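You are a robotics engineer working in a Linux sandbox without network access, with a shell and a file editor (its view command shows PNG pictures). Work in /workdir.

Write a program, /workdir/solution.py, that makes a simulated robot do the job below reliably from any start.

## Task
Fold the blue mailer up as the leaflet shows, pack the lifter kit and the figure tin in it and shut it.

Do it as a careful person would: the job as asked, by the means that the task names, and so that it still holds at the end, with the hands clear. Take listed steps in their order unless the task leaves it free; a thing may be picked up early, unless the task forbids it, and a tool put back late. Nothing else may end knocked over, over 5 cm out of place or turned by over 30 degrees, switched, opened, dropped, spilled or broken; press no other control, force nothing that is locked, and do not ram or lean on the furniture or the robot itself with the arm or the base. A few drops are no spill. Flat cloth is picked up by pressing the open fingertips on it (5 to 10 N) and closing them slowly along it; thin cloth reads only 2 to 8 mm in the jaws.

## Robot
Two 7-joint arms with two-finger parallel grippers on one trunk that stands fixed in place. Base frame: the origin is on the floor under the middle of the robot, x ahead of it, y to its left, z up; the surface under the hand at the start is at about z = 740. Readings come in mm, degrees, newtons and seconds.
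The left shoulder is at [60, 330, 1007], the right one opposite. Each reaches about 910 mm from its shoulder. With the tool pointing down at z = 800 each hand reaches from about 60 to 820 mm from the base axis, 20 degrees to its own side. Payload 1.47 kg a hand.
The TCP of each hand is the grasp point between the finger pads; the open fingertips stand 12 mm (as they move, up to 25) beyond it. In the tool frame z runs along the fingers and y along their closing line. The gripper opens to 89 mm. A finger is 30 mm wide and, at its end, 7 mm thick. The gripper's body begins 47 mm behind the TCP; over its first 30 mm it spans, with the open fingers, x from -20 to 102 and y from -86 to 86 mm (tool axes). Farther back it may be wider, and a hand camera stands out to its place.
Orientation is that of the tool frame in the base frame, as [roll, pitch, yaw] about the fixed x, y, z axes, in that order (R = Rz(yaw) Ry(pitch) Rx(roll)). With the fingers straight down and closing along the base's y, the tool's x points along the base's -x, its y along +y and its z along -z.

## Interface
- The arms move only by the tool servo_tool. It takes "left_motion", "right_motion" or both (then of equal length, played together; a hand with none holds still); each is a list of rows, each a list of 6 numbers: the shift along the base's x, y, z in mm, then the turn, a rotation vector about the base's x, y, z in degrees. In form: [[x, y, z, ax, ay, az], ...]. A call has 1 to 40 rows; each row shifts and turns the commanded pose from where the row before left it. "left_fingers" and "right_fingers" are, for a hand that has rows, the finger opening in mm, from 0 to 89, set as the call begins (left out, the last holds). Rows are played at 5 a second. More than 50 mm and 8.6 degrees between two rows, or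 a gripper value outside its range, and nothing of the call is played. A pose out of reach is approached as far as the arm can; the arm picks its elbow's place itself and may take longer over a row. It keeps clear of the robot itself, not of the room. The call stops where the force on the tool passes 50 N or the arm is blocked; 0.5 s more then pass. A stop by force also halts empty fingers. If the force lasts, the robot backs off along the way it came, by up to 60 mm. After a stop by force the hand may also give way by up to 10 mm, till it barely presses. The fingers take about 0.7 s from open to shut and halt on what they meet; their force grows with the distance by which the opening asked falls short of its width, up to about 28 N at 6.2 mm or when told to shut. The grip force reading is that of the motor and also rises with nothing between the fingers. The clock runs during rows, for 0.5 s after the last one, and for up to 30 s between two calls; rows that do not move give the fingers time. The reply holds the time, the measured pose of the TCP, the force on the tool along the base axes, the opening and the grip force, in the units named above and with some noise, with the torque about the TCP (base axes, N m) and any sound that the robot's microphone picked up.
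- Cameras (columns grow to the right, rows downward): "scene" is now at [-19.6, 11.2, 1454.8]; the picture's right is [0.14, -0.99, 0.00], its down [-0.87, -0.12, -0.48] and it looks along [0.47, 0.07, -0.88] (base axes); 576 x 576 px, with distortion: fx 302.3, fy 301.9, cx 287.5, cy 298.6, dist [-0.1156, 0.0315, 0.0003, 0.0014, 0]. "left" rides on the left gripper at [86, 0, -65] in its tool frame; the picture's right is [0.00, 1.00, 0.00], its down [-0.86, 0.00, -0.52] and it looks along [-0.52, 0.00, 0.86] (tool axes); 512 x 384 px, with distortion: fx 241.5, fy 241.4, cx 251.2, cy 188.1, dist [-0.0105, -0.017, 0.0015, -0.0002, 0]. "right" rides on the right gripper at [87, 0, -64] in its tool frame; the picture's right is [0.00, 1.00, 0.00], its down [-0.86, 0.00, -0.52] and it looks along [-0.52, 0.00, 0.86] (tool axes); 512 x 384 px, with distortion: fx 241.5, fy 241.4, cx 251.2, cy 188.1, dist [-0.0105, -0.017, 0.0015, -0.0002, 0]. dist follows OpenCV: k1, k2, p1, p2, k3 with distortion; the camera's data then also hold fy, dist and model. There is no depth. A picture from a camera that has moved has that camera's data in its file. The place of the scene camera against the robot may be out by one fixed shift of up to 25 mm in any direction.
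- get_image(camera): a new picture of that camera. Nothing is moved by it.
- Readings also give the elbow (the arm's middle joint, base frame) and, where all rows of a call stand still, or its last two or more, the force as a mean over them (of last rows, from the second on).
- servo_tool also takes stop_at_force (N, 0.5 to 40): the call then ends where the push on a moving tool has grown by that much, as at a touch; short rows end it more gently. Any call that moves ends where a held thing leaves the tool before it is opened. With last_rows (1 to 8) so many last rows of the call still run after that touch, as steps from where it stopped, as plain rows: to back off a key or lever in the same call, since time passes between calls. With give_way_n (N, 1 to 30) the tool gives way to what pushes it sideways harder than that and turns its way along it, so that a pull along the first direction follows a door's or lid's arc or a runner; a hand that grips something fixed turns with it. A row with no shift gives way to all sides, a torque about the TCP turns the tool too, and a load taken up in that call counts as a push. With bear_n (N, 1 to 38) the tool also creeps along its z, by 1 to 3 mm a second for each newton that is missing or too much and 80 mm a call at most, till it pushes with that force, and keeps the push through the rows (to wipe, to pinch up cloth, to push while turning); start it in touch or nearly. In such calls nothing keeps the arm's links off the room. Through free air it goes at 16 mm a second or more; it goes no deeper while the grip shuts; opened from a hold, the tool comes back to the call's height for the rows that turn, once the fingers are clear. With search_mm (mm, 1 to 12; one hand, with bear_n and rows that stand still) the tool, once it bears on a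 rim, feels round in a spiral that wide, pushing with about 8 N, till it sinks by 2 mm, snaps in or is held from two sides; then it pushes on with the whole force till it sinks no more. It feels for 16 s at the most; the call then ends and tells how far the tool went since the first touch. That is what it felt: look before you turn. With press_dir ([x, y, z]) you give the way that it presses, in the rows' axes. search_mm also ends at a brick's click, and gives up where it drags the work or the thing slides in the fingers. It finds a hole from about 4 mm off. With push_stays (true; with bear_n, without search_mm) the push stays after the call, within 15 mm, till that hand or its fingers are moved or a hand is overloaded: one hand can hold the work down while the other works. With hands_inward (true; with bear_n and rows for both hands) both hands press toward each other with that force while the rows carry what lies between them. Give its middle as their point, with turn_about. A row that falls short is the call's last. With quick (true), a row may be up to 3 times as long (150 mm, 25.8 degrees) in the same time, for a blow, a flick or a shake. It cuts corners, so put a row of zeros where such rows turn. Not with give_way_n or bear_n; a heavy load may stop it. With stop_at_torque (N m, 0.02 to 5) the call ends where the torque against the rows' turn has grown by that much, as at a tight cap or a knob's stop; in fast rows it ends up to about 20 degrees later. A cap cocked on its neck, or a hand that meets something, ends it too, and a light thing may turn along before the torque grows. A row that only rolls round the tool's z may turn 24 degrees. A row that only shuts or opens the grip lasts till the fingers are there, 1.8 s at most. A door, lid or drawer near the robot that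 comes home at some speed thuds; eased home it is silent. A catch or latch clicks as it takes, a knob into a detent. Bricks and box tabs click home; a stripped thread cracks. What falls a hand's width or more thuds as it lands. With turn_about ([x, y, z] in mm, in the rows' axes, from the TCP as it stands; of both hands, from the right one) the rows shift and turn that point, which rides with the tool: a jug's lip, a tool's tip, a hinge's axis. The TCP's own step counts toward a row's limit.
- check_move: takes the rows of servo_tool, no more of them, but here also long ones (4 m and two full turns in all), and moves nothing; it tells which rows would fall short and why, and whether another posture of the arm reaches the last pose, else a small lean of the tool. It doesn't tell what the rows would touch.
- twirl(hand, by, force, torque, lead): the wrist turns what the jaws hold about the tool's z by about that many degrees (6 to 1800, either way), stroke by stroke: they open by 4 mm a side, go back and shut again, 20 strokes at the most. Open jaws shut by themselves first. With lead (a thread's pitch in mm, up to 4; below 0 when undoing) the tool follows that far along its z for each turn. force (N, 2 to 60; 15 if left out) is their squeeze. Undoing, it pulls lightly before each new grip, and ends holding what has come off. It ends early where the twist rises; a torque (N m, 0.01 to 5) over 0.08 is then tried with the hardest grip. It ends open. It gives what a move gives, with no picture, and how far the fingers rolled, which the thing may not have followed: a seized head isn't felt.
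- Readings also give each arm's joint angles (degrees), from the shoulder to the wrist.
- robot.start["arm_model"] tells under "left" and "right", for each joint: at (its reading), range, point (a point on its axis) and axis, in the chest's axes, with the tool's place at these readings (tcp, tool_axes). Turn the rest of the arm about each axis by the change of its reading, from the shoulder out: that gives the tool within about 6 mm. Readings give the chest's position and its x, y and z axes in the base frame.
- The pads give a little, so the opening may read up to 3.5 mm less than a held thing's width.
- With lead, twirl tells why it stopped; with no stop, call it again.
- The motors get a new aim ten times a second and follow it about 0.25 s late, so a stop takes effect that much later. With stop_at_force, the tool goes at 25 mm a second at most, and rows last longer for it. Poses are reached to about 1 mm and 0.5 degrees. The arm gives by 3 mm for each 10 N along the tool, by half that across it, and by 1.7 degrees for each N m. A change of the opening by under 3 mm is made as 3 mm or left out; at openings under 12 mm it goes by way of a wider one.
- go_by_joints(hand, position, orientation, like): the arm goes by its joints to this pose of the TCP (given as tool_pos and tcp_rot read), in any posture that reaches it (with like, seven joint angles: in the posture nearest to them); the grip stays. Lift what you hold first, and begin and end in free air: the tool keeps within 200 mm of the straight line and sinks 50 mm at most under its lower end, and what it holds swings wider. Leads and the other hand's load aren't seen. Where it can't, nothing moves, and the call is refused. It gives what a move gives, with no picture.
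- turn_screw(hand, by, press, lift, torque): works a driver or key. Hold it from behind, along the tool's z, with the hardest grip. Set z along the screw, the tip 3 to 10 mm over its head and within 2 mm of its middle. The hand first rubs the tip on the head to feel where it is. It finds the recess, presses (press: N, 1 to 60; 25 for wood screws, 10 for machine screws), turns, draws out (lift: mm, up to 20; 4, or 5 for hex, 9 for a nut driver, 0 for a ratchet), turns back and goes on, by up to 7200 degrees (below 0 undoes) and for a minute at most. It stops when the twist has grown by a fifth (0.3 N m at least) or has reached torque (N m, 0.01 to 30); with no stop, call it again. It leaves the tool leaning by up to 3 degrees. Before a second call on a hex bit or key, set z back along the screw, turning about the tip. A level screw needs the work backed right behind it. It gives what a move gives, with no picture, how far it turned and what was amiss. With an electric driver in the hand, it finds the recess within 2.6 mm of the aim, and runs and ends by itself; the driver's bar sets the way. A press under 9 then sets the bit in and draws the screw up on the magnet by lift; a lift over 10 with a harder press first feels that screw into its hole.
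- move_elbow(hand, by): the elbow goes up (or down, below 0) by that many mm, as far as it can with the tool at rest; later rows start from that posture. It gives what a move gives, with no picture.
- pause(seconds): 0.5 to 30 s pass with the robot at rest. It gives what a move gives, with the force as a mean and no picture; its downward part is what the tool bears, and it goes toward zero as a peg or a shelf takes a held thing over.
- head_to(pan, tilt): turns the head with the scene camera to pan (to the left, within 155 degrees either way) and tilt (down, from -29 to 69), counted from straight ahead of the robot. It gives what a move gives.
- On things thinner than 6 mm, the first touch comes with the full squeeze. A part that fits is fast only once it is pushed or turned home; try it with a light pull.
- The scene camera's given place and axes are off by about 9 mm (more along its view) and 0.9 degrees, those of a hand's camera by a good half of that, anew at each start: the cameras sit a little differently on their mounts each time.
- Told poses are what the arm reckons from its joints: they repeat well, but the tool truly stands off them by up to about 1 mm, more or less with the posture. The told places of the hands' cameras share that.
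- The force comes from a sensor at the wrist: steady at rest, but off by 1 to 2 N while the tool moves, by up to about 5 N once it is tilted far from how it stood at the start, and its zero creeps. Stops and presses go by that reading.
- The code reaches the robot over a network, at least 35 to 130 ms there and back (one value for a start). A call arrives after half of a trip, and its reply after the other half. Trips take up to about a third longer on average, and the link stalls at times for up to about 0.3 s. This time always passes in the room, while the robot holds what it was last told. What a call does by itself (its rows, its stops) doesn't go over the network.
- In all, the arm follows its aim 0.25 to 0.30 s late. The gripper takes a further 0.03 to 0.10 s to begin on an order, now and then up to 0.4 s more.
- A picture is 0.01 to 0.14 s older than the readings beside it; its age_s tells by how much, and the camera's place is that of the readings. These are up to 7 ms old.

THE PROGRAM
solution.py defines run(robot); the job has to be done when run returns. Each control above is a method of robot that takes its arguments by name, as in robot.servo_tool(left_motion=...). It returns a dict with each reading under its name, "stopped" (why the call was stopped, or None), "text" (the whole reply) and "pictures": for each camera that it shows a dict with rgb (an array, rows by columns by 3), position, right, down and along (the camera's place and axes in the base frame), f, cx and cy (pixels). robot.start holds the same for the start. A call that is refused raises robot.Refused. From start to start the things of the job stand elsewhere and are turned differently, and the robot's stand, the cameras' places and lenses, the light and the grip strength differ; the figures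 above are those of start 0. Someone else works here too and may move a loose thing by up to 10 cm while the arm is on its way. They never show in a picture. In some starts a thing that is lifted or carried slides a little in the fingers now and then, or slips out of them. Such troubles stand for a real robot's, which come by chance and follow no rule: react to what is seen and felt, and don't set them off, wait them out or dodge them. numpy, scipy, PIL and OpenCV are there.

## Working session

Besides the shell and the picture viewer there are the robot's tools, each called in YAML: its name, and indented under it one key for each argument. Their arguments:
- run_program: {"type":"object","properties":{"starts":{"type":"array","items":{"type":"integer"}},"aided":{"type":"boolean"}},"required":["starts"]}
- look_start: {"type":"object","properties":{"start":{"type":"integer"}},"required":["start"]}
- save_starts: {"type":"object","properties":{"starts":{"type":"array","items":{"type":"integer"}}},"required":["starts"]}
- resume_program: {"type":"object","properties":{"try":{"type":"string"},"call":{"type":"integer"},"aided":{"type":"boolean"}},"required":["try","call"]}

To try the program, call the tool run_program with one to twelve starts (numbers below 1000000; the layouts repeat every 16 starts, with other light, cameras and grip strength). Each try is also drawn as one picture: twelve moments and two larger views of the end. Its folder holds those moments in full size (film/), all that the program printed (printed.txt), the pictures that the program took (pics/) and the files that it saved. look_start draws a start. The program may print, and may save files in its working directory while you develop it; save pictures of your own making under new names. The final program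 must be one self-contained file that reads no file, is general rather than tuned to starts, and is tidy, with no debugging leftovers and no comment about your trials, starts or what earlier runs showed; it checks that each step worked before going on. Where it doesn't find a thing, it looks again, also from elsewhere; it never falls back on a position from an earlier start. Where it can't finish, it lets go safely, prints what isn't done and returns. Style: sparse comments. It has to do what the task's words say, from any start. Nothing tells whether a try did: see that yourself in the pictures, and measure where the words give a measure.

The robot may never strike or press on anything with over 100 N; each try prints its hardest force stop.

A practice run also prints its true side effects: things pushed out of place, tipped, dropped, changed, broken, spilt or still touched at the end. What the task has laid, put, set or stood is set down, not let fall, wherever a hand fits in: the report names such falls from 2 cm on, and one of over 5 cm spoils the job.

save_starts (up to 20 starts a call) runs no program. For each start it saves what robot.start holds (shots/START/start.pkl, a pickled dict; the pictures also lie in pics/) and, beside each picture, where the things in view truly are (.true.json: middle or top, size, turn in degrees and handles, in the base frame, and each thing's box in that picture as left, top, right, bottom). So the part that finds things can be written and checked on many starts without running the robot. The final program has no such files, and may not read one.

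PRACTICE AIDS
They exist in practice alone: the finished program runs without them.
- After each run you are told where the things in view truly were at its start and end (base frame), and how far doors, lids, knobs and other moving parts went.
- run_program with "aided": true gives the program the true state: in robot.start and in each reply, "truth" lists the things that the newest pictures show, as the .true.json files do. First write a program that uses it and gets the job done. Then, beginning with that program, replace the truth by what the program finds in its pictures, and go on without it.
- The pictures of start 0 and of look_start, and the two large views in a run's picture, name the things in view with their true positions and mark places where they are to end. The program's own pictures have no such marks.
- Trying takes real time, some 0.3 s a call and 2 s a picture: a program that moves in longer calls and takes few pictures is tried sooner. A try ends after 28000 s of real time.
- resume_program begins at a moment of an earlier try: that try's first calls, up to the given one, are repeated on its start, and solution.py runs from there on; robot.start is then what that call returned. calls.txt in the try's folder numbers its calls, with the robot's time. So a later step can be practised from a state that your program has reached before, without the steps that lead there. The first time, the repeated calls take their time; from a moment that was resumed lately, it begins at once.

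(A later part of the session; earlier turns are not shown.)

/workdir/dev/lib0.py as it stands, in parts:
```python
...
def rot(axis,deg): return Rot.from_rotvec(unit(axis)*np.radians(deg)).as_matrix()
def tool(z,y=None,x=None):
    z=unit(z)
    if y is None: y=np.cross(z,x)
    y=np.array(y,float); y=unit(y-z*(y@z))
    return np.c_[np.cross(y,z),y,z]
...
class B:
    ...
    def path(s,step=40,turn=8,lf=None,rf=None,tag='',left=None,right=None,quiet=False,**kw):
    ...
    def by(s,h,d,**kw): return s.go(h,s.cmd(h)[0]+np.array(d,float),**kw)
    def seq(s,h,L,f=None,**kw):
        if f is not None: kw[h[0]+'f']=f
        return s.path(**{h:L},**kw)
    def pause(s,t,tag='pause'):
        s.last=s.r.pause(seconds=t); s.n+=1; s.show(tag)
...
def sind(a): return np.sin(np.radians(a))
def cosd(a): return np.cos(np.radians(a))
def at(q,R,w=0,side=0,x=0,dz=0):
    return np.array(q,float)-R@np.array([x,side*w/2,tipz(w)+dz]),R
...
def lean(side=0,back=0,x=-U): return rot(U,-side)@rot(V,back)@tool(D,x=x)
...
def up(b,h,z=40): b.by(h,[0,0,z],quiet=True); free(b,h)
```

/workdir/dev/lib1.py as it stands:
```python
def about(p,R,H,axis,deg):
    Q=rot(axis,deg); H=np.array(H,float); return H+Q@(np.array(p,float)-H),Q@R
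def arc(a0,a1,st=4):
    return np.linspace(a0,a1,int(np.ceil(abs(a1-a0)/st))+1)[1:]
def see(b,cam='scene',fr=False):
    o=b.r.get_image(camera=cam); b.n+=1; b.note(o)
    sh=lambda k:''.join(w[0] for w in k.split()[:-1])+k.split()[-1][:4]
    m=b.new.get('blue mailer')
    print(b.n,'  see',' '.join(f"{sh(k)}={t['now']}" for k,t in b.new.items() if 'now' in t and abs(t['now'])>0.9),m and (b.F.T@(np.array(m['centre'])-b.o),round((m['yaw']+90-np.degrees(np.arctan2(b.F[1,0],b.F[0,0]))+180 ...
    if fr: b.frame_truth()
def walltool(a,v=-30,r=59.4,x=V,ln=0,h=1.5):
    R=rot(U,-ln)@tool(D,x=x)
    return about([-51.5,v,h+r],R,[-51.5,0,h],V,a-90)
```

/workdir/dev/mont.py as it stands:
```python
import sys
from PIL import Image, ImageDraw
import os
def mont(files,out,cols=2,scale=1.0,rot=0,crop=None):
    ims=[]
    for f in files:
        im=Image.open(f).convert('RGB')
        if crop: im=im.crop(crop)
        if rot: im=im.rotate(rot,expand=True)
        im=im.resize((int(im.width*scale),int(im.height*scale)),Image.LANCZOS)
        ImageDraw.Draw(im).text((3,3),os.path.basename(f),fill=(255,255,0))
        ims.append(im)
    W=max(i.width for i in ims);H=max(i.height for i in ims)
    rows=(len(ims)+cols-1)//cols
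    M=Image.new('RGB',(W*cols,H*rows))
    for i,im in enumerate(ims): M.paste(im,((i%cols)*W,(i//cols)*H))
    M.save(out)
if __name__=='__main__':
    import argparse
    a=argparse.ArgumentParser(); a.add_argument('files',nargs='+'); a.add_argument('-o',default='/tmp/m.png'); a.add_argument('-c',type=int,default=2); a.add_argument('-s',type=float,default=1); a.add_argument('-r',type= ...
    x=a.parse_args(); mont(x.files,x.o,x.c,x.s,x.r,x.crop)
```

View /tmp/m.png

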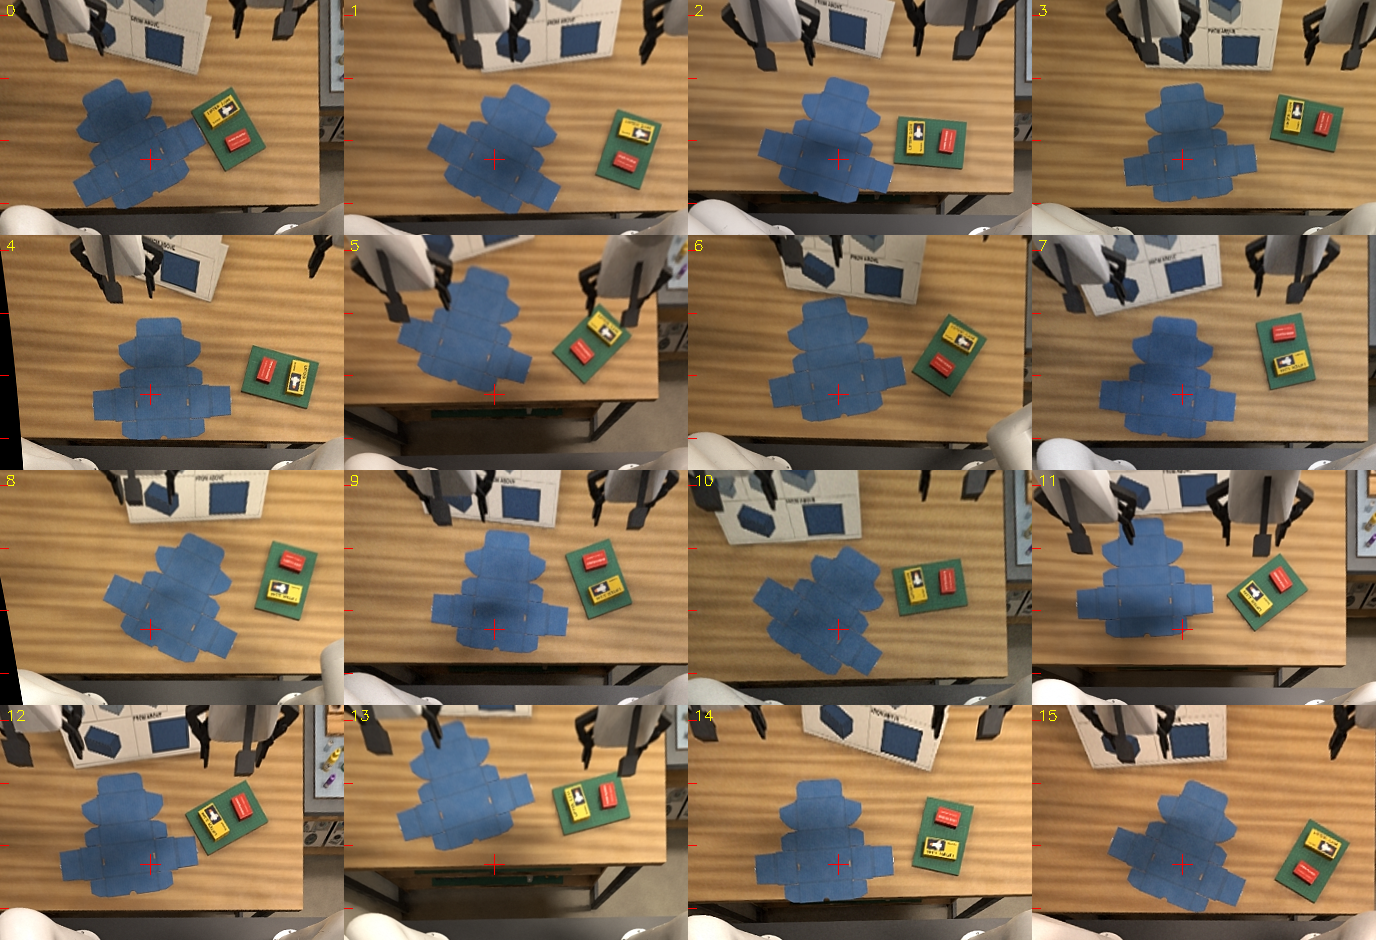

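```bash
cd /workdir; cat > dev/e9.py <<'EOF'
def run(robot):
    b=B(robot); see(b,'scene',True); b.F=rot(Z,-6)
    Rp=tool(D,x=-U)
    def pt(g,r=200): return at([51.5+r*cosd(g),0,1.5+r*sind(g)],Rp,x=15)
    b.seq('left',[at([268,0,200],Rp,x=15),at([268,0,45],Rp,x=15),pt(13,205)],tag='behind'); see(b)
    b.seq('left',[pt(g,np.interp(g,[13,40],[205,200])) for g in arc(13,90)],tag='90'); see(b)
    for k in range(3):
        b.seq('left',[pt(g) for g in arc(90 if k==0 else 70,141)],tag='141'); see(b)
        b.seq('left',[pt(g) for g in arc(141,70,6)],tag='70'); see(b)
    b.by('left',[10,0,60],quiet=True); up(b,'right'); see(b)
EOF
cat dev/lib0.py dev/lib1.py dev/e9.py > solution.py
```

```text
(no output)
```

resume_program:
  try: "028_start9"
  call: 45
  aided: true

```text
start 9: the program ran to its end; ended at 97 s after 20 calls; force stops 0; side effects: none; picture: runs/029_start9/film.png
truly, at the start (base frame, mm): blue mailer middle [391.0, 98.0, 741.0], turned -96.0 degrees; lifter kit middle [457.0, -238.0, 759.0], turned 113.0 degrees; blue mailer inside top [395.0, 98.0, 743.0], turned -96.0 degrees; figure tin middle [551.0, -204.0, 758.0], turned 106.0 degrees; swap goods board middle [504.0, -221.0, 745.0], turned 110.0 degrees; blue mailer right inner wall middle [372.0, -90.0, 741.0], turned to -0.0 degrees (shut 90.0, open 0.0); blue mailer back wall middle [473.0, 90.0, 741.0], turned to -0.0 degrees (shut 90.0, open 0.0); blue mailer left back ear middle [483.0, 197.0, 741.0], turned to 0.0 degrees (shut 90.0, open 0.0); blue mailer left outer wall middle [403.0, 218.0, 741.0], turned to -0.0 degrees (shut 90.0, open 0.0); blue mailer right wall top middle [375.0, -56.0, 741.0], turned to -0.0 degrees (shut 90.0, open 0.0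); blue mailer right back ear middle [461.0, -17.0, 741.0], turned to 0.0 degrees (shut 90.0, open 0.0); blue mailer left wall top middle [406.0, 252.0, 741.0], turned to -0.0 degrees (shut 90.0, open 0.0); blue mailer right lid wing middle [544.0, -18.0, 741.0], turned to 0.0 degrees (shut 90.0, open 0.0); blue mailer lid middle [554.0, 82.0, 741.0], turned to -0.0 degrees (shut 90.0, open 0.0); blue mailer left lid wing middle [564.0, 181.0, 741.0], turned to 0.0 degrees (shut 90.0, open 0.0); blue mailer right outer wall middle [379.0, -21.0, 741.0], turned to -0.0 degrees (shut 90.0, open 0.0)
truly, at the end (base frame, mm): blue mailer middle [392.0, 99.0, 742.0], turned -96.0 degrees; lifter kit middle [457.0, -238.0, 759.0], turned 113.0 degrees; blue mailer inside top [396.0, 99.0, 743.0], turned -96.0 degrees; figure tin middle [551.0, -204.0, 758.0], turned 106.0 degrees; blue mailer right wall top middle [377.0, -55.0, 742.0], turned to 0.2 degrees (shut 90.0, open 0.0); blue mailer right outer wall middle [381.0, -20.0, 742.0], turned to -0.0 degrees (shut 90.0, open 0.0); blue mailer right inner wall middle [374.0, -89.0, 742.0], turned to 0.0 degrees (shut 90.0, open 0.0); blue mailer right front ear middle [322.0, -2.0, 770.0], turned to -1.1 degrees (shut 90.0, open 0.0); blue mailer right back ear middle [443.0, -14.0, 770.0], turned to -1.3 degrees (shut 90.0, open 0.0); blue mailer tuck flap middle [501.0, 88.0, 923.0], turned to 1.5 degrees (shut 90.0, open 0.0); blue mailer right lid wing middle [469.0, -9.0, 849.0], turned to 0.1 degrees (shut 90.0, open 0.0); blue mailer front wall middle [333.0, 105.0, 772.0], turned to 74.6 degrees (shut 90.0, open 0.0); blue mailer back wall middle [454.0, 93.0, 771.0], turned to 71.3 degrees (shut 90.0, open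 0.0); blue mailer lid middle [479.0, 90.0, 849.0], turned to 1.2 degrees (shut 90.0, open 0.0); blue mailer left lid wing middle [489.0, 190.0, 849.0], turned to 0.1 degrees (shut 90.0, open 0.0); swap goods board middle [504.0, -221.0, 745.0], turned 110.0 degrees
truly, parts that move: blue mailer right inner wall turns from 90 (shut) to 0 (open) degrees: -0 at the start, -0 to -0 on the way, 0 at the end; blue mailer back wall turns from 90 (shut) to 0 (open) degrees: -0 at the start, -0 to 135.3 on the way, 71.3 at the end; blue mailer left back ear turns from 90 (shut) to 0 (open) degrees: 0 at the start, 0 to 0 on the way, 0 at the end; blue mailer left outer wall turns from 90 (shut) to 0 (open) degrees: -0 at the start, -0 to 0.3 on the way, 0 at the end; blue mailer right wall top turns from 90 (shut) to 0 (open) degrees: -0 at the start, -0 to 0.2 on the way, 0.2 at the end; blue mailer right back ear turns from 90 (shut) to 0 (open) degrees: 0 at the start, -1.3 to 0.1 on the way, -1.3 at the end; blue mailer left wall top turns from 90 (shut) to 0 (open) degrees: -0 at the start, -0 to -0 on the way, 0 at the end; blue mailer right lid wing turns from 90 (shut) to 0 (open) degrees: 0 at the start, 0 to 0.1 on the way, 0.1 at the end
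1   see rfear=-1.1 fwall=74.6 bwall=27.1 (array([393.,  99., 741.]), np.float64(-6.0), 0)
2 behind l [266.7   1.   72.7] e[0.4 1.  0.7] F[ 0.2 -0.2  0.6] w0.0 
3   see rfear=-1.1 fwall=74.6 bwall=27.1 (array([0., 0., 1.]), np.float64(0.0), 0)
4 90 l [ 66.3   0.2 225.8] e[-0.2  0.2 -0.1] F[ 0.8  0.1 -0.4] w0.0 
5   see tflap=1.7 rfear=-1.1 lid=6.8 fwall=74.6 bwall=85.4 (array([0., 0., 2.]), np.float64(0.0), 0)
6 141 l [-89.1   0.3 152.1] e[-0.2  0.3  0.4] F[ 0.8 -0.   0.4] w0.0 
7   see tflap=1.7 rfear=-1.1 lid=9.1 fwall=74.6 bwall=134.6 lfear=-1.1 (array([0., 0., 2.]), np.float64(0.0), 0)
8 70 l [135.    0.6 213.8] e[0.1 0.6 0. ] F[-0.2  0.2  0. ] w0.0 
9   see tflap=1.6 rfear=-1.1 lid=1.7 fwall=74.6 bwall=70.4 (array([0., 0., 2.]), np.float64(0.0), 0)
10 141 l [-89.3  -0.3 152.5] e[-0.3 -0.3  0.8] F[0.9 0.1 0.1] w0.0 
11   see tflap=1.6 rfear=-1.1 lid=8.5 fwall=74.6 bwall=135.0 lfear=-1.1 (array([0., 0., 2.]), np.float64(0.0), 0)
12 70 l [134.7   0.3 214. ] e[-0.2  0.3  0.2] F[0.1 0.1 0.2] w0.0 
13   see tflap=1.5 rfear=-1.1 rbear=-1.0 lid=1.4 fwall=74.6 bwall=70.8 (array([0., 0., 2.]), np.float64(0.0), 0)
14 141 l [-89.4  -0.6 152.5] e[-0.5 -0.6  0.8] F[0.2 0.1 1. ] w0.0 
15   see tflap=1.5 rbear=-1.2 rfear=-1.1 lid=8.3 fwall=74.6 bwall=135.3 lfear=-1.1 (array([0., 0., 2.]), np.float64(0.0), 0)
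16 70 l [134.2   0.2 214.4] e[-0.7  0.2  0.6] F[-0.3  0.1  0. ] w0.0 
17   see tflap=1.5 rfear=-1.1 rbear=-1.3 lid=1.3 fwall=74.6 bwall=71.3 (array([0., 0., 1.]), np.float64(0.0), 0)
20   see rfear=-1.1 rbear=-1.3 tflap=1.5 fwall=74.6 bwall=71.3 lid=1.2 (array([-1. , -0.1,  2. ]), np.float64(0.0), 0)
```

```bash
cd /workdir; cat >> dev/lib1.py <<'EOF'
def hand(s): return 'left' if s>0 else 'right'
def wallgrip(s,dz=0,du=0):
    return np.array([-51.5+du,40*s,60+dz]),rot(U,-45*s)@tool(D,x=-s*V)
def earpose(s,e,t,z=22,out=0):
    d=np.array([-e*sind(t),s*cosd(t),0]); n=np.array([e*cosd(t),s*sind(t),0])
    r=np.interp(t,[0,60,90,137],[36,28,32,43])
    return at(np.array([e*51.5,s*85,z])+r*d+(1.5+15*abs(n[0])+4.6*abs(n[1])+out)*n,lean(45*s))
def ear(b,s,e,T=145,reps=2):
    h=hand(s); p,R=earpose(s,e,0,out=22 if e>0 else 10)
    b.seq(h,[(p+[0,60*s,60],R),(p+[0,40*s,0],R),(p,R)],f=0,quiet=True)
    b.seq(h,[earpose(s,e,t) for t in np.r_[0,arc(0,90,6)]],step=8,tag='90'); see(b)
    for k in range(reps):
        b.seq(h,[earpose(s,e,t) for t in arc(90,T,6)],tag='T'); see(b)
        b.seq(h,[earpose(s,e,t) for t in arc(T,90,12)],quiet=True)
    b.by(h,[0,50*s,30],quiet=True); see(b)
EOF
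cat > dev/e10.py <<'EOF'
def run(robot):
    b=B(robot); see(b,'scene',True); b.F=rot(Z,-6)
    p,R=wallgrip(-1,du=-6)
    b.path(right=[([-30,-150,150],tool(D,x=V-U)),(p+[0,-30,80],R)],left=[([130,160,280],None),([100,220,150],lean(45))],rf=60,quiet=True)
    b.seq('right',[(p,R)],quiet=True); b.seq('right',[wallgrip(-1)]*4,f=0,tag='pinch'); see(b,'right')
    ear(b,1,1); see(b,'right')
    ear(b,1,-1); see(b,'right')
EOF
cat dev/lib0.py dev/lib1.py dev/e10.py > solution.py; tail -1 runs/029_start9/calls.txt
```

```text
65 96.7 s get_image
```

resume_program:
  try: "029_start9"
  call: 65
  aided: true

```text
start 9: the program ran to its end; ended at 137 s after 29 calls; force stops 0; side effects: swap box front is still touched; picture: runs/030_start9/film.png
truly, at the start (base frame, mm): blue mailer middle [391.0, 98.0, 741.0], turned -96.0 degrees; lifter kit middle [457.0, -238.0, 759.0], turned 113.0 degrees; blue mailer inside top [395.0, 98.0, 743.0], turned -96.0 degrees; figure tin middle [551.0, -204.0, 758.0], turned 106.0 degrees; swap goods board middle [504.0, -221.0, 745.0], turned 110.0 degrees; blue mailer right inner wall middle [372.0, -90.0, 741.0], turned to -0.0 degrees (shut 90.0, open 0.0); blue mailer back wall middle [473.0, 90.0, 741.0], turned to -0.0 degrees (shut 90.0, open 0.0); blue mailer left back ear middle [483.0, 197.0, 741.0], turned to 0.0 degrees (shut 90.0, open 0.0); blue mailer left outer wall middle [403.0, 218.0, 741.0], turned to -0.0 degrees (shut 90.0, open 0.0); blue mailer right wall top middle [375.0, -56.0, 741.0], turned to -0.0 degrees (shut 90.0, open 0.0); blue mailer right back ear middle [461.0, -17.0, 741.0], turned to 0.0 degrees (shut 90.0, open 0.0); blue mailer left wall top middle [406.0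, 252.0, 741.0], turned to -0.0 degrees (shut 90.0, open 0.0); blue mailer right lid wing middle [544.0, -18.0, 741.0], turned to 0.0 degrees (shut 90.0, open 0.0); blue mailer lid middle [554.0, 82.0, 741.0], turned to -0.0 degrees (shut 90.0, open 0.0); blue mailer left lid wing middle [564.0, 181.0, 741.0], turned to 0.0 degrees (shut 90.0, open 0.0); blue mailer right outer wall middle [379.0, -21.0, 741.0], turned to -0.0 degrees (shut 90.0, open 0.0)
truly, at the end (base frame, mm): blue mailer middle [392.0, 98.0, 742.0], turned -96.0 degrees; lifter kit middle [457.0, -238.0, 759.0], turned 113.0 degrees; blue mailer inside top [396.0, 97.0, 743.0], turned -96.0 degrees; figure tin middle [551.0, -204.0, 758.0], turned 106.0 degrees; blue mailer front wall middle [341.0, 103.0, 773.0], turned to 89.7 degrees (shut 90.0, open 0.0); blue mailer left wall top middle [410.0, 251.0, 742.0], turned to 0.0 degrees (shut 90.0, open 0.0); blue mailer right front ear middle [329.0, -3.0, 772.0], turned to -1.1 degrees (shut 90.0, open 0.0); blue mailer left inner wall middle [413.0, 285.0, 742.0], turned to 0.0 degrees (shut 90.0, open 0.0); blue mailer left front ear middle [373.0, 191.0, 772.0], turned to 75.7 degrees (shut 90.0, open 0.0); blue mailer left outer wall middle [406.0, 217.0, 742.0], turned to 0.1 degrees (shut 90.0, open 0.0); blue mailer left back ear middle [447.0, 185.0, 778.0], turned to 69.7 degrees (shut 90.0, open 0.0); blue mailer right outer wall middle [379.0, -22.0, 742.0], turned to 0.0 degrees (shut 90.0, open 0.0); blue mailer back wall middle [456.0, 90.0, 770.0], turned to 66.1 degrees (shut 90.0, open 0.0); blue mailer left lid wing middle [500.0, 186.0, 845.0], turned to 0.2 degrees (shut 90.0, open 0.0); blue mailer right back ear middle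 [444.0, -16.0, 769.0], turned to -1.3 degrees (shut 90.0, open 0.0); blue mailer right wall top middle [375.0, -56.0, 742.0], turned to 0.2 degrees (shut 90.0, open 0.0)
truly, parts that move: blue mailer right inner wall turns from 90 (shut) to 0 (open) degrees: -0 at the start, -0 to -0 on the way, 0 at the end; blue mailer back wall turns from 90 (shut) to 0 (open) degrees: -0 at the start, -0 to 135.3 on the way, 66.1 at the end; blue mailer left back ear turns from 90 (shut) to 0 (open) degrees: 0 at the start, -1.1 to 133 on the way, 69.7 at the end; blue mailer left outer wall turns from 90 (shut) to 0 (open) degrees: -0 at the start, -0 to 0.1 on the way, 0.1 at the end; blue mailer right wall top turns from 90 (shut) to 0 (open) degrees: -0 at the start, -0 to 0.2 on the way, 0.2 at the end; blue mailer right back ear turns from 90 (shut) to 0 (open) degrees: 0 at the start, -1.3 to 0.1 on the way, -1.3 at the end; blue mailer left wall top turns from 90 (shut) to 0 (open) degrees: -0 at the start, -0 to -0 on the way, 0 at the end; blue mailer right lid wing turns from 90 (shut) to 0 (open) degrees: 0 at the start, 0 to 0.1 on the way, 0.1 at the end
1   see rfear=-1.1 rbear=-1.3 tflap=1.5 fwall=74.6 bwall=71.3 lid=1.2 (array([392.,  99., 742.]), np.float64(-6.0), 0)
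4 pinch r [-51.5 -39.9  60.3] e[-0.   0.1  0.3] F[ 0.5  0.6 -0.4] w2.7 
5   see fwall=89.9 rfear=-1.1 bwall=68.7 rbear=-1.3 lfear=-1.1 lbear=-1.1 (array([ 0.1, -1. ,  2. ]), np.float64(0.0), 0)
7 90 l [ 19.6 109.1  39.6] e[0.1 0.8 0.4] F[-2.1  0.1  2.1] w0.0 
8   see lbear=85.5 fwall=90.1 lfear=-1.1 rfear=-1.1 bwall=84.8 rbear=-1.3 (array([ 0.1, -1. ,  2. ]), np.float64(0.0), 0)
9 T l [13.  77.1 39.9] e[-0.4  0.7  0.7] F[-2.4  0.   2.4] w0.0 
10   see lbear=133.0 fwall=89.7 lfear=-1.1 rfear=-1.1 bwall=73.4 rbear=-1.3 (array([ 0.2, -2. ,  2. ]), np.float64(-1.0), 0)
12 T l [12.9 77.2 39.5] e[-0.5  0.7  0.3] F[-2.3 -0.3  1.7] w0.0 
13   see lbear=130.4 fwall=89.5 lfear=-1.1 rfear=-1.1 bwall=66.7 rbear=-1.3 (array([ 1.2, -1.9,  2. ]), np.float64(-1.0), 0)
16   see fwall=89.6 rfear=-1.1 lbear=69.7 lfear=-1.1 bwall=66.3 rbear=-1.3 (array([ 0.2, -2. ,  2. ]), np.float64(0.0), 0)
17   see fwall=89.6 rfear=-1.1 lbear=69.7 lfear=-1.1 bwall=66.3 rbear=-1.3 (array([ 0.2, -2. ,  2. ]), np.float64(0.0), 0)
19 90 l [-19.7 108.9  39.6] e[-0.2  0.6  0.4] F[-2.2  0.2  1.7] w0.0 
20   see lfear=84.5 fwall=89.4 lbear=69.7 rfear=-1.1 bwall=66.2 rbear=-1.3 (array([ 1.2, -1.9,  2. ]), np.float64(-1.0), 0)
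21 T l [-13.1  77.1  40.2] e[0.3 0.6 1. ] F[-1.6  0.3  1.5] w0.0 
22   see lfear=141.7 fwall=89.5 lbear=69.7 rfear=-1.1 bwall=66.2 rbear=-1.3 (array([ 0.2, -2. ,  2. ]), np.float64(0.0), 0)
24 T l [-13.4  77.   40. ] e[-0.   0.6  0.8] F[-1.7  0.1  1.7] w0.0 
25   see lfear=142.0 fwall=89.6 lbear=69.7 rfear=-1.1 bwall=66.2 rbear=-1.3 (array([ 0.2, -2. ,  2. ]), np.float64(0.0), 0)
28   see fwall=89.7 rfear=-1.1 lfear=75.7 lbear=69.7 bwall=66.1 rbear=-1.3 (array([ 0.1, -1. ,  2. ]), np.float64(0.0), 0)
29   see fwall=89.7 rfear=-1.1 lfear=75.7 lbear=69.7 bwall=66.1 rbear=-1.3 (array([ 0.1, -1. ,  2. ]), np.float64(0.0), 0)
```

```bash
cd /workdir; ls runs/030_start9/pics | grep png | tr '\n' ' '; f=$(ls runs/030_start9/pics/*right.png | tail -1); g=$(ls runs/030_start9/pics/*scene.png | tail -1); python dev/mont.py $f $g -c 2 -s 1.3
```

```text
084_scene.png 085_scene.png 090_right.png 094_scene.png 096_scene.png 099_scene.png 102_scene.png 103_right.png 106_scene.png 108_scene.png 111_scene.png 114_scene.png 115_right.png 
```

View /tmp/m.png

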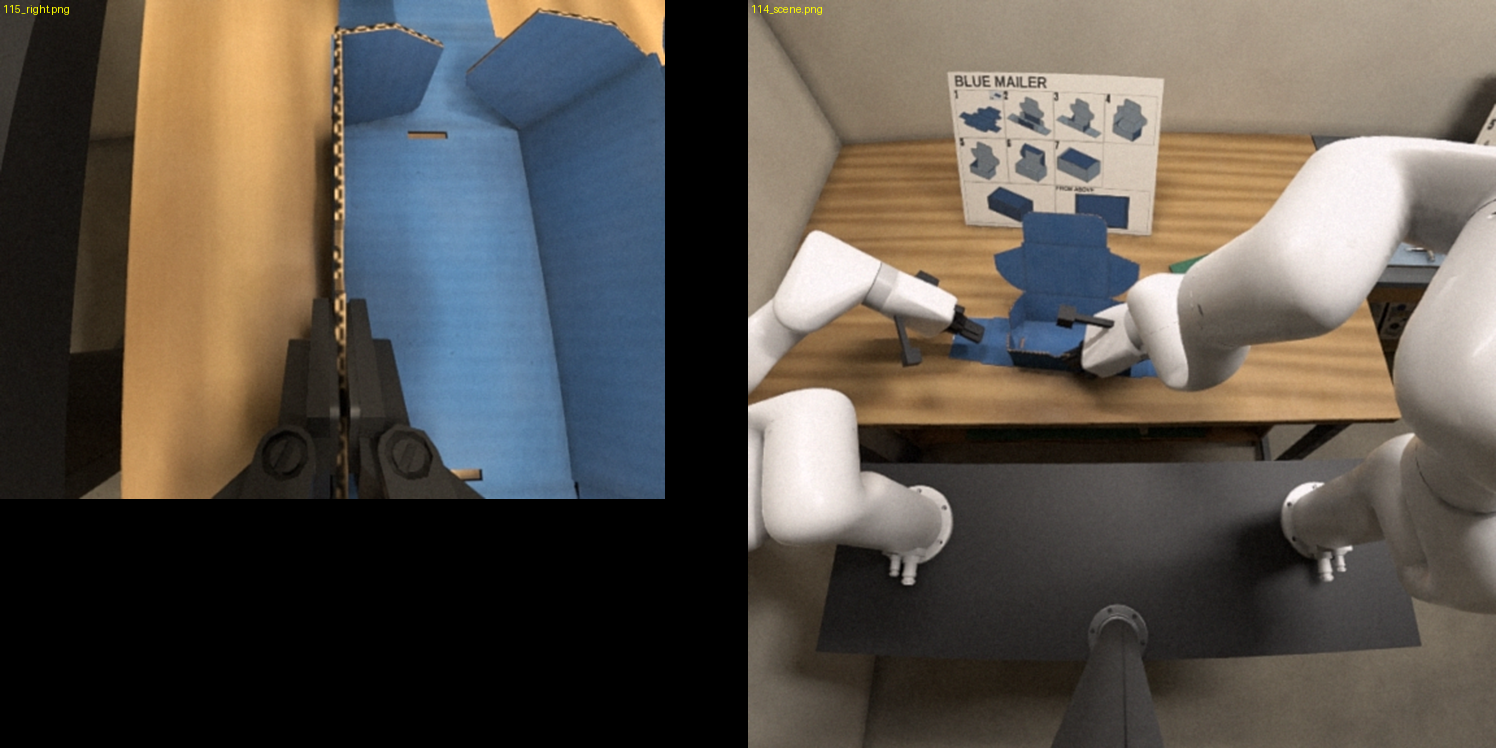

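```bash
cd /workdir; cat > dev/e11.py <<'EOF'
def run(robot):
    b=B(robot); see(b,'scene',True); b.F=rot(Z,-6)
    b.pause(20); see(b)
    s,e,h=1,-1,'left'
    b.seq(h,[earpose(s,e,90,out=20),earpose(s,e,90)],quiet=True)
    for T in (150,160,170):
        b.seq(h,[earpose(s,e,t) for t in arc(90,T,6)],tag='T'); b.pause(1); see(b)
        b.seq(h,[earpose(s,e,t) for t in arc(T,90,12)]+[earpose(s,e,90,out=18)],quiet=True); see(b)
EOF
cat dev/lib0.py dev/lib1.py dev/e11.py > solution.py; tail -1 runs/030_start9/calls.txt
```

```text
94 137.2 s get_image
```

resume_program:
  try: "030_start9"
  call: 94
  aided: true

```text
start 9: the program ran to its end; ended at 179 s after 19 calls; force stops 0; side effects: swap box front is still touched; picture: runs/031_start9/film.png
truly, at the start (base frame, mm): blue mailer middle [391.0, 98.0, 741.0], turned -96.0 degrees; lifter kit middle [457.0, -238.0, 759.0], turned 113.0 degrees; blue mailer inside top [395.0, 98.0, 743.0], turned -96.0 degrees; figure tin middle [551.0, -204.0, 758.0], turned 106.0 degrees; swap goods board middle [504.0, -221.0, 745.0], turned 110.0 degrees; blue mailer right inner wall middle [372.0, -90.0, 741.0], turned to -0.0 degrees (shut 90.0, open 0.0); blue mailer back wall middle [473.0, 90.0, 741.0], turned to -0.0 degrees (shut 90.0, open 0.0); blue mailer left back ear middle [483.0, 197.0, 741.0], turned to 0.0 degrees (shut 90.0, open 0.0); blue mailer left outer wall middle [403.0, 218.0, 741.0], turned to -0.0 degrees (shut 90.0, open 0.0); blue mailer right wall top middle [375.0, -56.0, 741.0], turned to -0.0 degrees (shut 90.0, open 0.0); blue mailer right back ear middle [461.0, -17.0, 741.0], turned to 0.0 degrees (shut 90.0, open 0.0); blue mailer left wall top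 middle [406.0, 252.0, 741.0], turned to -0.0 degrees (shut 90.0, open 0.0); blue mailer right lid wing middle [544.0, -18.0, 741.0], turned to 0.0 degrees (shut 90.0, open 0.0); blue mailer lid middle [554.0, 82.0, 741.0], turned to -0.0 degrees (shut 90.0, open 0.0); blue mailer left lid wing middle [564.0, 181.0, 741.0], turned to 0.0 degrees (shut 90.0, open 0.0); blue mailer right outer wall middle [379.0, -21.0, 741.0], turned to -0.0 degrees (shut 90.0, open 0.0)
truly, at the end (base frame, mm): blue mailer middle [392.0, 98.0, 742.0], turned -96.0 degrees; lifter kit middle [457.0, -238.0, 759.0], turned 113.0 degrees; blue mailer inside top [396.0, 97.0, 743.0], turned -96.0 degrees; figure tin middle [551.0, -204.0, 758.0], turned 106.0 degrees; blue mailer left outer wall middle [405.0, 217.0, 742.0], turned to 0.0 degrees (shut 90.0, open 0.0); blue mailer left front ear middle [372.0, 182.0, 772.0], turned to 96.7 degrees (shut 90.0, open 0.0); blue mailer front wall middle [341.0, 103.0, 773.0], turned to 89.8 degrees (shut 90.0, open 0.0); blue mailer left wall top middle [409.0, 251.0, 742.0], turned to 0.0 degrees (shut 90.0, open 0.0); blue mailer left back ear middle [447.0, 185.0, 778.0], turned to 69.6 degrees (shut 90.0, open 0.0); blue mailer right front ear middle [329.0, -4.0, 772.0], turned to -1.1 degrees (shut 90.0, open 0.0); blue mailer left inner wall middle [413.0, 285.0, 742.0], turned to 0.0 degrees (shut 90.0, open 0.0); blue mailer right outer wall middle [379.0, -22.0, 742.0], turned to 0.0 degrees (shut 90.0, open 0.0); blue mailer back wall middle [456.0, 90.0, 770.0], turned to 65.7 degrees (shut 90.0, open 0.0); blue mailer left lid wing middle [500.0, 186.0, 845.0], turned to 0.2 degrees (shut 90.0, open 0.0); blue mailer right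 back ear middle [444.0, -16.0, 769.0], turned to -1.3 degrees (shut 90.0, open 0.0); blue mailer right wall top middle [375.0, -56.0, 742.0], turned to 0.2 degrees (shut 90.0, open 0.0)
truly, parts that move: blue mailer right inner wall turns from 90 (shut) to 0 (open) degrees: -0 at the start, -0 to -0 on the way, 0 at the end; blue mailer back wall turns from 90 (shut) to 0 (open) degrees: -0 at the start, -0 to 84.8 on the way, 65.7 at the end; blue mailer left back ear turns from 90 (shut) to 0 (open) degrees: 0 at the start, -1.1 to 133 on the way, 69.6 at the end; blue mailer left outer wall turns from 90 (shut) to 0 (open) degrees: -0 at the start, -0 to 0.1 on the way, 0 at the end; blue mailer right wall top turns from 90 (shut) to 0 (open) degrees: -0 at the start, -0 to 0.2 on the way, 0.2 at the end; blue mailer right back ear turns from 90 (shut) to 0 (open) degrees: 0 at the start, -1.3 to 0 on the way, -1.3 at the end; blue mailer left wall top turns from 90 (shut) to 0 (open) degrees: -0 at the start, -0 to -0 on the way, 0 at the end; blue mailer right lid wing turns from 90 (shut) to 0 (open) degrees: 0 at the start, 0 to 0.1 on the way, 0.1 at the end
1   see fwall=89.7 rfear=-1.1 lfear=75.7 lbear=69.7 bwall=66.1 rbear=-1.3 (array([392.,  98., 742.]), np.float64(-6.0), 0)
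2 pause l [-20.  159.8  70.1] e[ 0.  -0.3 -0.1] F[-2.  -0.5  1.6] w0.0 | r [-51.7 -38.9  60.4] e[-0.1  0.1  0. ] F[ 0.1  0.2 -0.5] w2.7 
3   see fwall=89.7 rfear=-1.1 lfear=75.6 lbear=69.7 bwall=65.8 rbear=-1.3 (array([0., 0., 2.]), np.float64(0.0), 0)
5 T l [-15.   72.7  39.2] e[ 0.5 -0.6 -0. ] F[-1.6 -0.1  1.6] w0.0 
6 pause l [-14.9  72.9  39.2] e[ 0.6 -0.4 -0. ] F[-1.6 -0.3  1.7] w0.0 | r [-51.7 -39.1  60.4] e[-0.1 -0.1  0. ] F[-0.3 -0.2 -0.3] w2.7 
7   see lfear=148.7 fwall=89.7 lbear=69.6 rfear=-1.1 bwall=65.8 rbear=-1.3 (array([ 0.1, -1. ,  2. ]), np.float64(0.0), 0)
9   see lfear=83.4 fwall=89.7 lbear=69.6 rfear=-1.1 bwall=65.8 rbear=-1.3 (array([ 0.1, -1. ,  2. ]), np.float64(0.0), 0)
10 T l [-20.8  67.4  39.1] e[-0.1 -0.3 -0.1] F[-1.4 -0.6  2.1] w0.0 
11 pause l [-20.5  67.7  39. ] e[ 0.2  0.  -0.2] F[-1.4 -0.8  1.8] w0.0 | r [-51.7 -39.1  60.4] e[-0.1 -0.1  0. ] F[-0.1  0.2 -0.5] w2.7 
12   see lfear=159.1 fwall=89.8 lbear=69.6 rfear=-1.1 bwall=65.8 rbear=-1.3 (array([0., 0., 2.]), np.float64(0.0), 0)
14   see lfear=90.4 fwall=89.8 lbear=69.6 rfear=-1.1 bwall=65.8 rbear=-1.3 (array([ 0.1, -1. ,  2. ]), np.float64(0.0), 0)
15 T l [-26.6  63.   38.7] e[ 0.6  0.1 -0.5] F[-1.3 -0.6  1.9] w0.0 
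16 pause l [-26.3  63.   38.9] e[ 0.9  0.2 -0.3] F[-1.5 -0.7  1.9] w0.0 | r [-51.7 -39.   60.4] e[-0.1 -0.   0. ] F[-0.4 -0.1 -0.6] w3.3 
17   see lfear=168.7 fwall=89.8 rfear=-1.1 lbear=69.6 bwall=65.8 rbear=-1.3 (array([0., 0., 2.]), np.float64(0.0), 0)
19   see lfear=96.7 fwall=89.8 lbear=69.6 rfear=-1.1 bwall=65.7 rbear=-1.3 (array([0., 0., 2.]), np.float64(0.0), 0)
```

```bash
cd /workdir; cat > dev/e12.py <<'EOF'
def run(robot):
    b=B(robot); see(b,'scene',True); b.F=rot(Z,-6)
    def pt(g,r=200):
        R=lean(0,np.interp(r,[60,200],[15,0]))
        return at([51.5+r*cosd(g)+1.5*sind(g),0,1.5+r*sind(g)-1.5*cosd(g)],R,x=15)
    IN=[pt(g,r) for g,r in zip(np.linspace(135,140,8),np.linspace(200,55,8))]
    for T in (152,159,166):
        b.seq('left',([] if T==152 else [pt(g) for g in arc(70,135,6)])+IN,tag='in'); see(b)
        b.seq('left',[pt(g,55) for g in arc(140,T,3)],tag='T'); b.pause(0.6); see(b)
        b.seq('left',[pt(g,55) for g in arc(T,140,6)]+IN[::-1]+[pt(g) for g in arc(135,70,6)],tag='70'); see(b)
EOF
cat dev/lib0.py dev/lib1.py dev/e12.py > solution.py
```

```text
(no output)
```

resume_program:
  try: "029_start9"
  call: 51
  aided: true

```text
start 9: the program ran to its end; ended at 114 s after 22 calls; force stops 0; side effects: swap box right side is still touched; swap box right roll is still touched; picture: runs/032_start9/film.png
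truly, at the start (base frame, mm): blue mailer middle [391.0, 98.0, 741.0], turned -96.0 degrees; lifter kit middle [457.0, -238.0, 759.0], turned 113.0 degrees; blue mailer inside top [395.0, 98.0, 743.0], turned -96.0 degrees; figure tin middle [551.0, -204.0, 758.0], turned 106.0 degrees; swap goods board middle [504.0, -221.0, 745.0], turned 110.0 degrees; blue mailer right inner wall middle [372.0, -90.0, 741.0], turned to -0.0 degrees (shut 90.0, open 0.0); blue mailer back wall middle [473.0, 90.0, 741.0], turned to -0.0 degrees (shut 90.0, open 0.0); blue mailer left back ear middle [483.0, 197.0, 741.0], turned to 0.0 degrees (shut 90.0, open 0.0); blue mailer left outer wall middle [403.0, 218.0, 741.0], turned to -0.0 degrees (shut 90.0, open 0.0); blue mailer right wall top middle [375.0, -56.0, 741.0], turned to -0.0 degrees (shut 90.0, open 0.0); blue mailer right back ear middle [461.0, -17.0, 741.0], turned to 0.0 degrees (shut 90.0, open 0.0); blue mailer left wall top middle [406.0, 252.0, 741.0], turned to -0.0 degrees (shut 90.0, open 0.0); blue mailer right lid wing middle [544.0, -18.0, 741.0], turned to 0.0 degrees (shut 90.0, open 0.0); blue mailer lid middle [554.0, 82.0, 741.0], turned to -0.0 degrees (shut 90.0, open 0.0); blue mailer left lid wing middle [564.0, 181.0, 741.0], turned to 0.0 degrees (shut 90.0, open 0.0); blue mailer right outer wall middle [379.0, -21.0, 741.0], turned to -0.0 degrees (shut 90.0, open 0.0)
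truly, at the end (base frame, mm): blue mailer middle [387.0, 101.0, 741.0], turned -94.0 degrees; lifter kit middle [457.0, -238.0, 759.0], turned 113.0 degrees; blue mailer inside top [391.0, 101.0, 743.0], turned -94.0 degrees; figure tin middle [551.0, -204.0, 758.0], turned 106.0 degrees; blue mailer right wall top middle [377.0, -53.0, 741.0], turned to 0.2 degrees (shut 90.0, open 0.0); blue mailer right outer wall middle [380.0, -19.0, 741.0], turned to -0.0 degrees (shut 90.0, open 0.0); blue mailer right inner wall middle [375.0, -87.0, 742.0], turned to 0.0 degrees (shut 90.0, open 0.0); blue mailer right front ear middle [321.0, -2.0, 770.0], turned to -1.1 degrees (shut 90.0, open 0.0); blue mailer right back ear middle [438.0, -10.0, 771.0], turned to -11.5 degrees (shut 90.0, open 0.0); blue mailer tuck flap middle [447.0, 97.0, 932.0], turned to 1.0 degrees (shut 90.0, open 0.0); blue mailer right lid wing middle [438.0, -3.0, 854.0], turned to 0.1 degrees (shut 90.0, open 0.0); blue mailer lid middle [445.0, 97.0, 854.0], turned to 1.5 degrees (shut 90.0, open 0.0); blue mailer front wall middle [328.0, 105.0, 772.0], turned to 74.4 degrees (shut 90.0, open 0.0); blue mailer back wall middle [441.0, 98.0, 773.0], turned to 86.3 degrees (shut 90.0, open 0.0); blue mailer left lid wing middle [451.0, 197.0, 854.0], turned to 0.1 degrees (shut 90.0, open 0.0); swap goods board middle [504.0, -221.0, 745.0], turned 110.0 degrees
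truly, parts that move: blue mailer right inner wall turns from 90 (shut) to 0 (open) degrees: -0 at the start, -0 to -0 on the way, 0 at the end; blue mailer back wall turns from 90 (shut) to 0 (open) degrees: -0 at the start, -0 to 149.4 on the way, 86.3 at the end; blue mailer left back ear turns from 90 (shut) to 0 (open) degrees: 0 at the start, -28.8 to 0 on the way, -28.8 at the end; blue mailer left outer wall turns from 90 (shut) to 0 (open) degrees: -0 at the start, -0 to -0 on the way, 0 at the end; blue mailer right wall top turns from 90 (shut) to 0 (open) degrees: -0 at the start, -0 to 0.2 on the way, 0.2 at the end; blue mailer right back ear turns from 90 (shut) to 0 (open) degrees: 0 at the start, -28.8 to 0.1 on the way, -11.5 at the end; blue mailer left wall top turns from 90 (shut) to 0 (open) degrees: -0 at the start, -0 to -0 on the way, -0 at the end; blue mailer right lid wing turns from 90 (shut) to 0 (open) degrees: 0 at the start, 0 to 0.1 on the way, 0.1 at the end
1   see tflap=1.7 rfear=-1.1 lid=9.1 fwall=74.6 bwall=134.6 lfear=-1.1 (array([393.,  99., 742.]), np.float64(-6.0), 0)
2 in l [33.   0.  58.7] e[1.9 0.  1.1] F[ 0.2 -0.4  3.2] w0.0 
3   see bwall=137.3 rbear=-3.8 lid=1.2 rfear=-1.1 fwall=74.6 lbear=-3.6 (array([0., 0., 1.]), np.float64(0.0), 0)
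4 T l [30.3  0.1 54.9] e[5.8 0.1 6.6] F[ 2.3  0.5 12.6] w0.0 
5 pause l [29.3  0.2 53.3] e[4.9 0.2 5. ] F[ 1.3  0.2 10.4] w0.0 | r [  -4.  -153.3   24.1] e[0. 0. 0.] F[-1.9 -2.  14.4] w0.0 
6   see bwall=143.9 rbear=-15.0 lid=1.2 rfear=-1.1 fwall=74.6 lbear=-15.0 (array([0., 0., 1.]), np.float64(0.0), 0)
7 70 l [136.8   0.9 212.8] e[ 0.4  0.9 -0.5] F[-0.2 -0.  -0.4] w0.0 
8   see tflap=1.1 rfear=-1.1 rbear=-2.8 lid=1.4 fwall=74.5 bwall=78.8 (array([-3.1,  0.7,  1. ]), np.float64(1.0), 0)
9 in l [32.3  0.1 57.8] e[1.1 0.1 0.2] F[ 0.2 -0.7  1.9] w0.0 
10   see bwall=136.5 rbear=-3.4 lid=1.1 rfear=-1.1 fwall=74.5 lbear=-3.4 (array([-3.1,  0.7,  1. ]), np.float64(1.0), 0)
11 T l [28.8  0.  51.9] e[7.3 0.  9.6] F[ 3.6  1.9 17.2] w0.0 
12 pause l [27.2  0.1 50.2] e[5.7 0.1 7.9] F[ 1.9  1.6 14.8] w0.0 | r [  -4.  -152.7   24. ] e[ 0.   0.6 -0.1] F[-1.9 -0.7 16.3] w0.0 
13   see bwall=146.0 rbear=-20.1 rfear=-1.1 lid=1.1 fwall=74.5 lbear=-20.1 (array([-3.1,  0.7,  1. ]), np.float64(1.0), 0)
14 70 l [137.1   0.6 213.4] e[0.8 0.6 0.1] F[ 0.1  0.2 -0.2] w0.0 
15   see rfear=-1.1 tflap=1.1 rbear=-7.0 lid=1.4 fwall=74.4 bwall=82.9 (array([-4.2,  1.6,  1. ]), np.float64(2.0), 0)
16 in l [31.2  0.3 57.5] e[ 0.1  0.3 -0.1] F[-0.3  0.2  1. ] w0.0 
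17   see bwall=136.7 rbear=-7.0 rfear=-1.1 fwall=74.4 lbear=-7.0 (array([-4.2,  1.6,  1. ]), np.float64(2.0), 0)
18 T l [26.6 -0.3 48.7] e[ 7.3 -0.3 12.8] F[ 2.3  3.6 23.5] w0.0 
19 pause l [25.5 -0.5 47.1] e[ 6.2 -0.5 11.2] F[ 2.   2.9 20.8] w0.0 | r [  -4.  -152.5   24. ] e[ 0.   0.8 -0.1] F[-2.2 -1.  16.2] w0.0 
20   see bwall=149.4 rbear=-28.8 rfear=-1.1 fwall=74.4 lbear=-28.8 (array([-4.2,  1.6,  1. ]), np.float64(2.0), 0)
21 70 l [136.3   0.4 212.7] e[-0.   0.4 -0.6] F[-0.3 -0.  -0.2] w0.0 
22   see rfear=-1.1 rbear=-11.5 tflap=1.0 lid=1.5 fwall=74.4 bwall=86.3 (array([-6.2,  1.4,  1. ]), np.float64(2.0), 0)
```

```bash
cd /workdir; cat > dev/e12.py <<'EOF'
def run(robot):
    b=B(robot); see(b,'scene',True); b.F=rot(Z,-6)
    def pt(g,r=200):
        R=lean(0,np.interp(r,[60,200],[15,0]))
        return at([51.5+r*cosd(g)+1.5*sind(g),0,1.5+r*sind(g)-1.5*cosd(g)],R,x=15)
    IN=[pt(g,r) for g,r in zip(np.linspace(135,140,8),np.linspace(200,55,8))]
    for k,T in enumerate((5,25,30)):
        b.seq('left',([] if k==0 else [pt(g) for g in arc(70,135,6)])+IN+[pt(g,55) for g in arc(140,146,3)],tag='in'); see(b)
        b.pause(T); see(b)
        b.seq('left',[pt(140,55)]+IN[::-1]+[pt(g) for g in arc(135,70,6)],tag='70'); see(b)
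    b.pause(30); see(b)
EOF
cat dev/lib0.py dev/lib1.py dev/e12.py > solution.py
```

```text
(no output)
```

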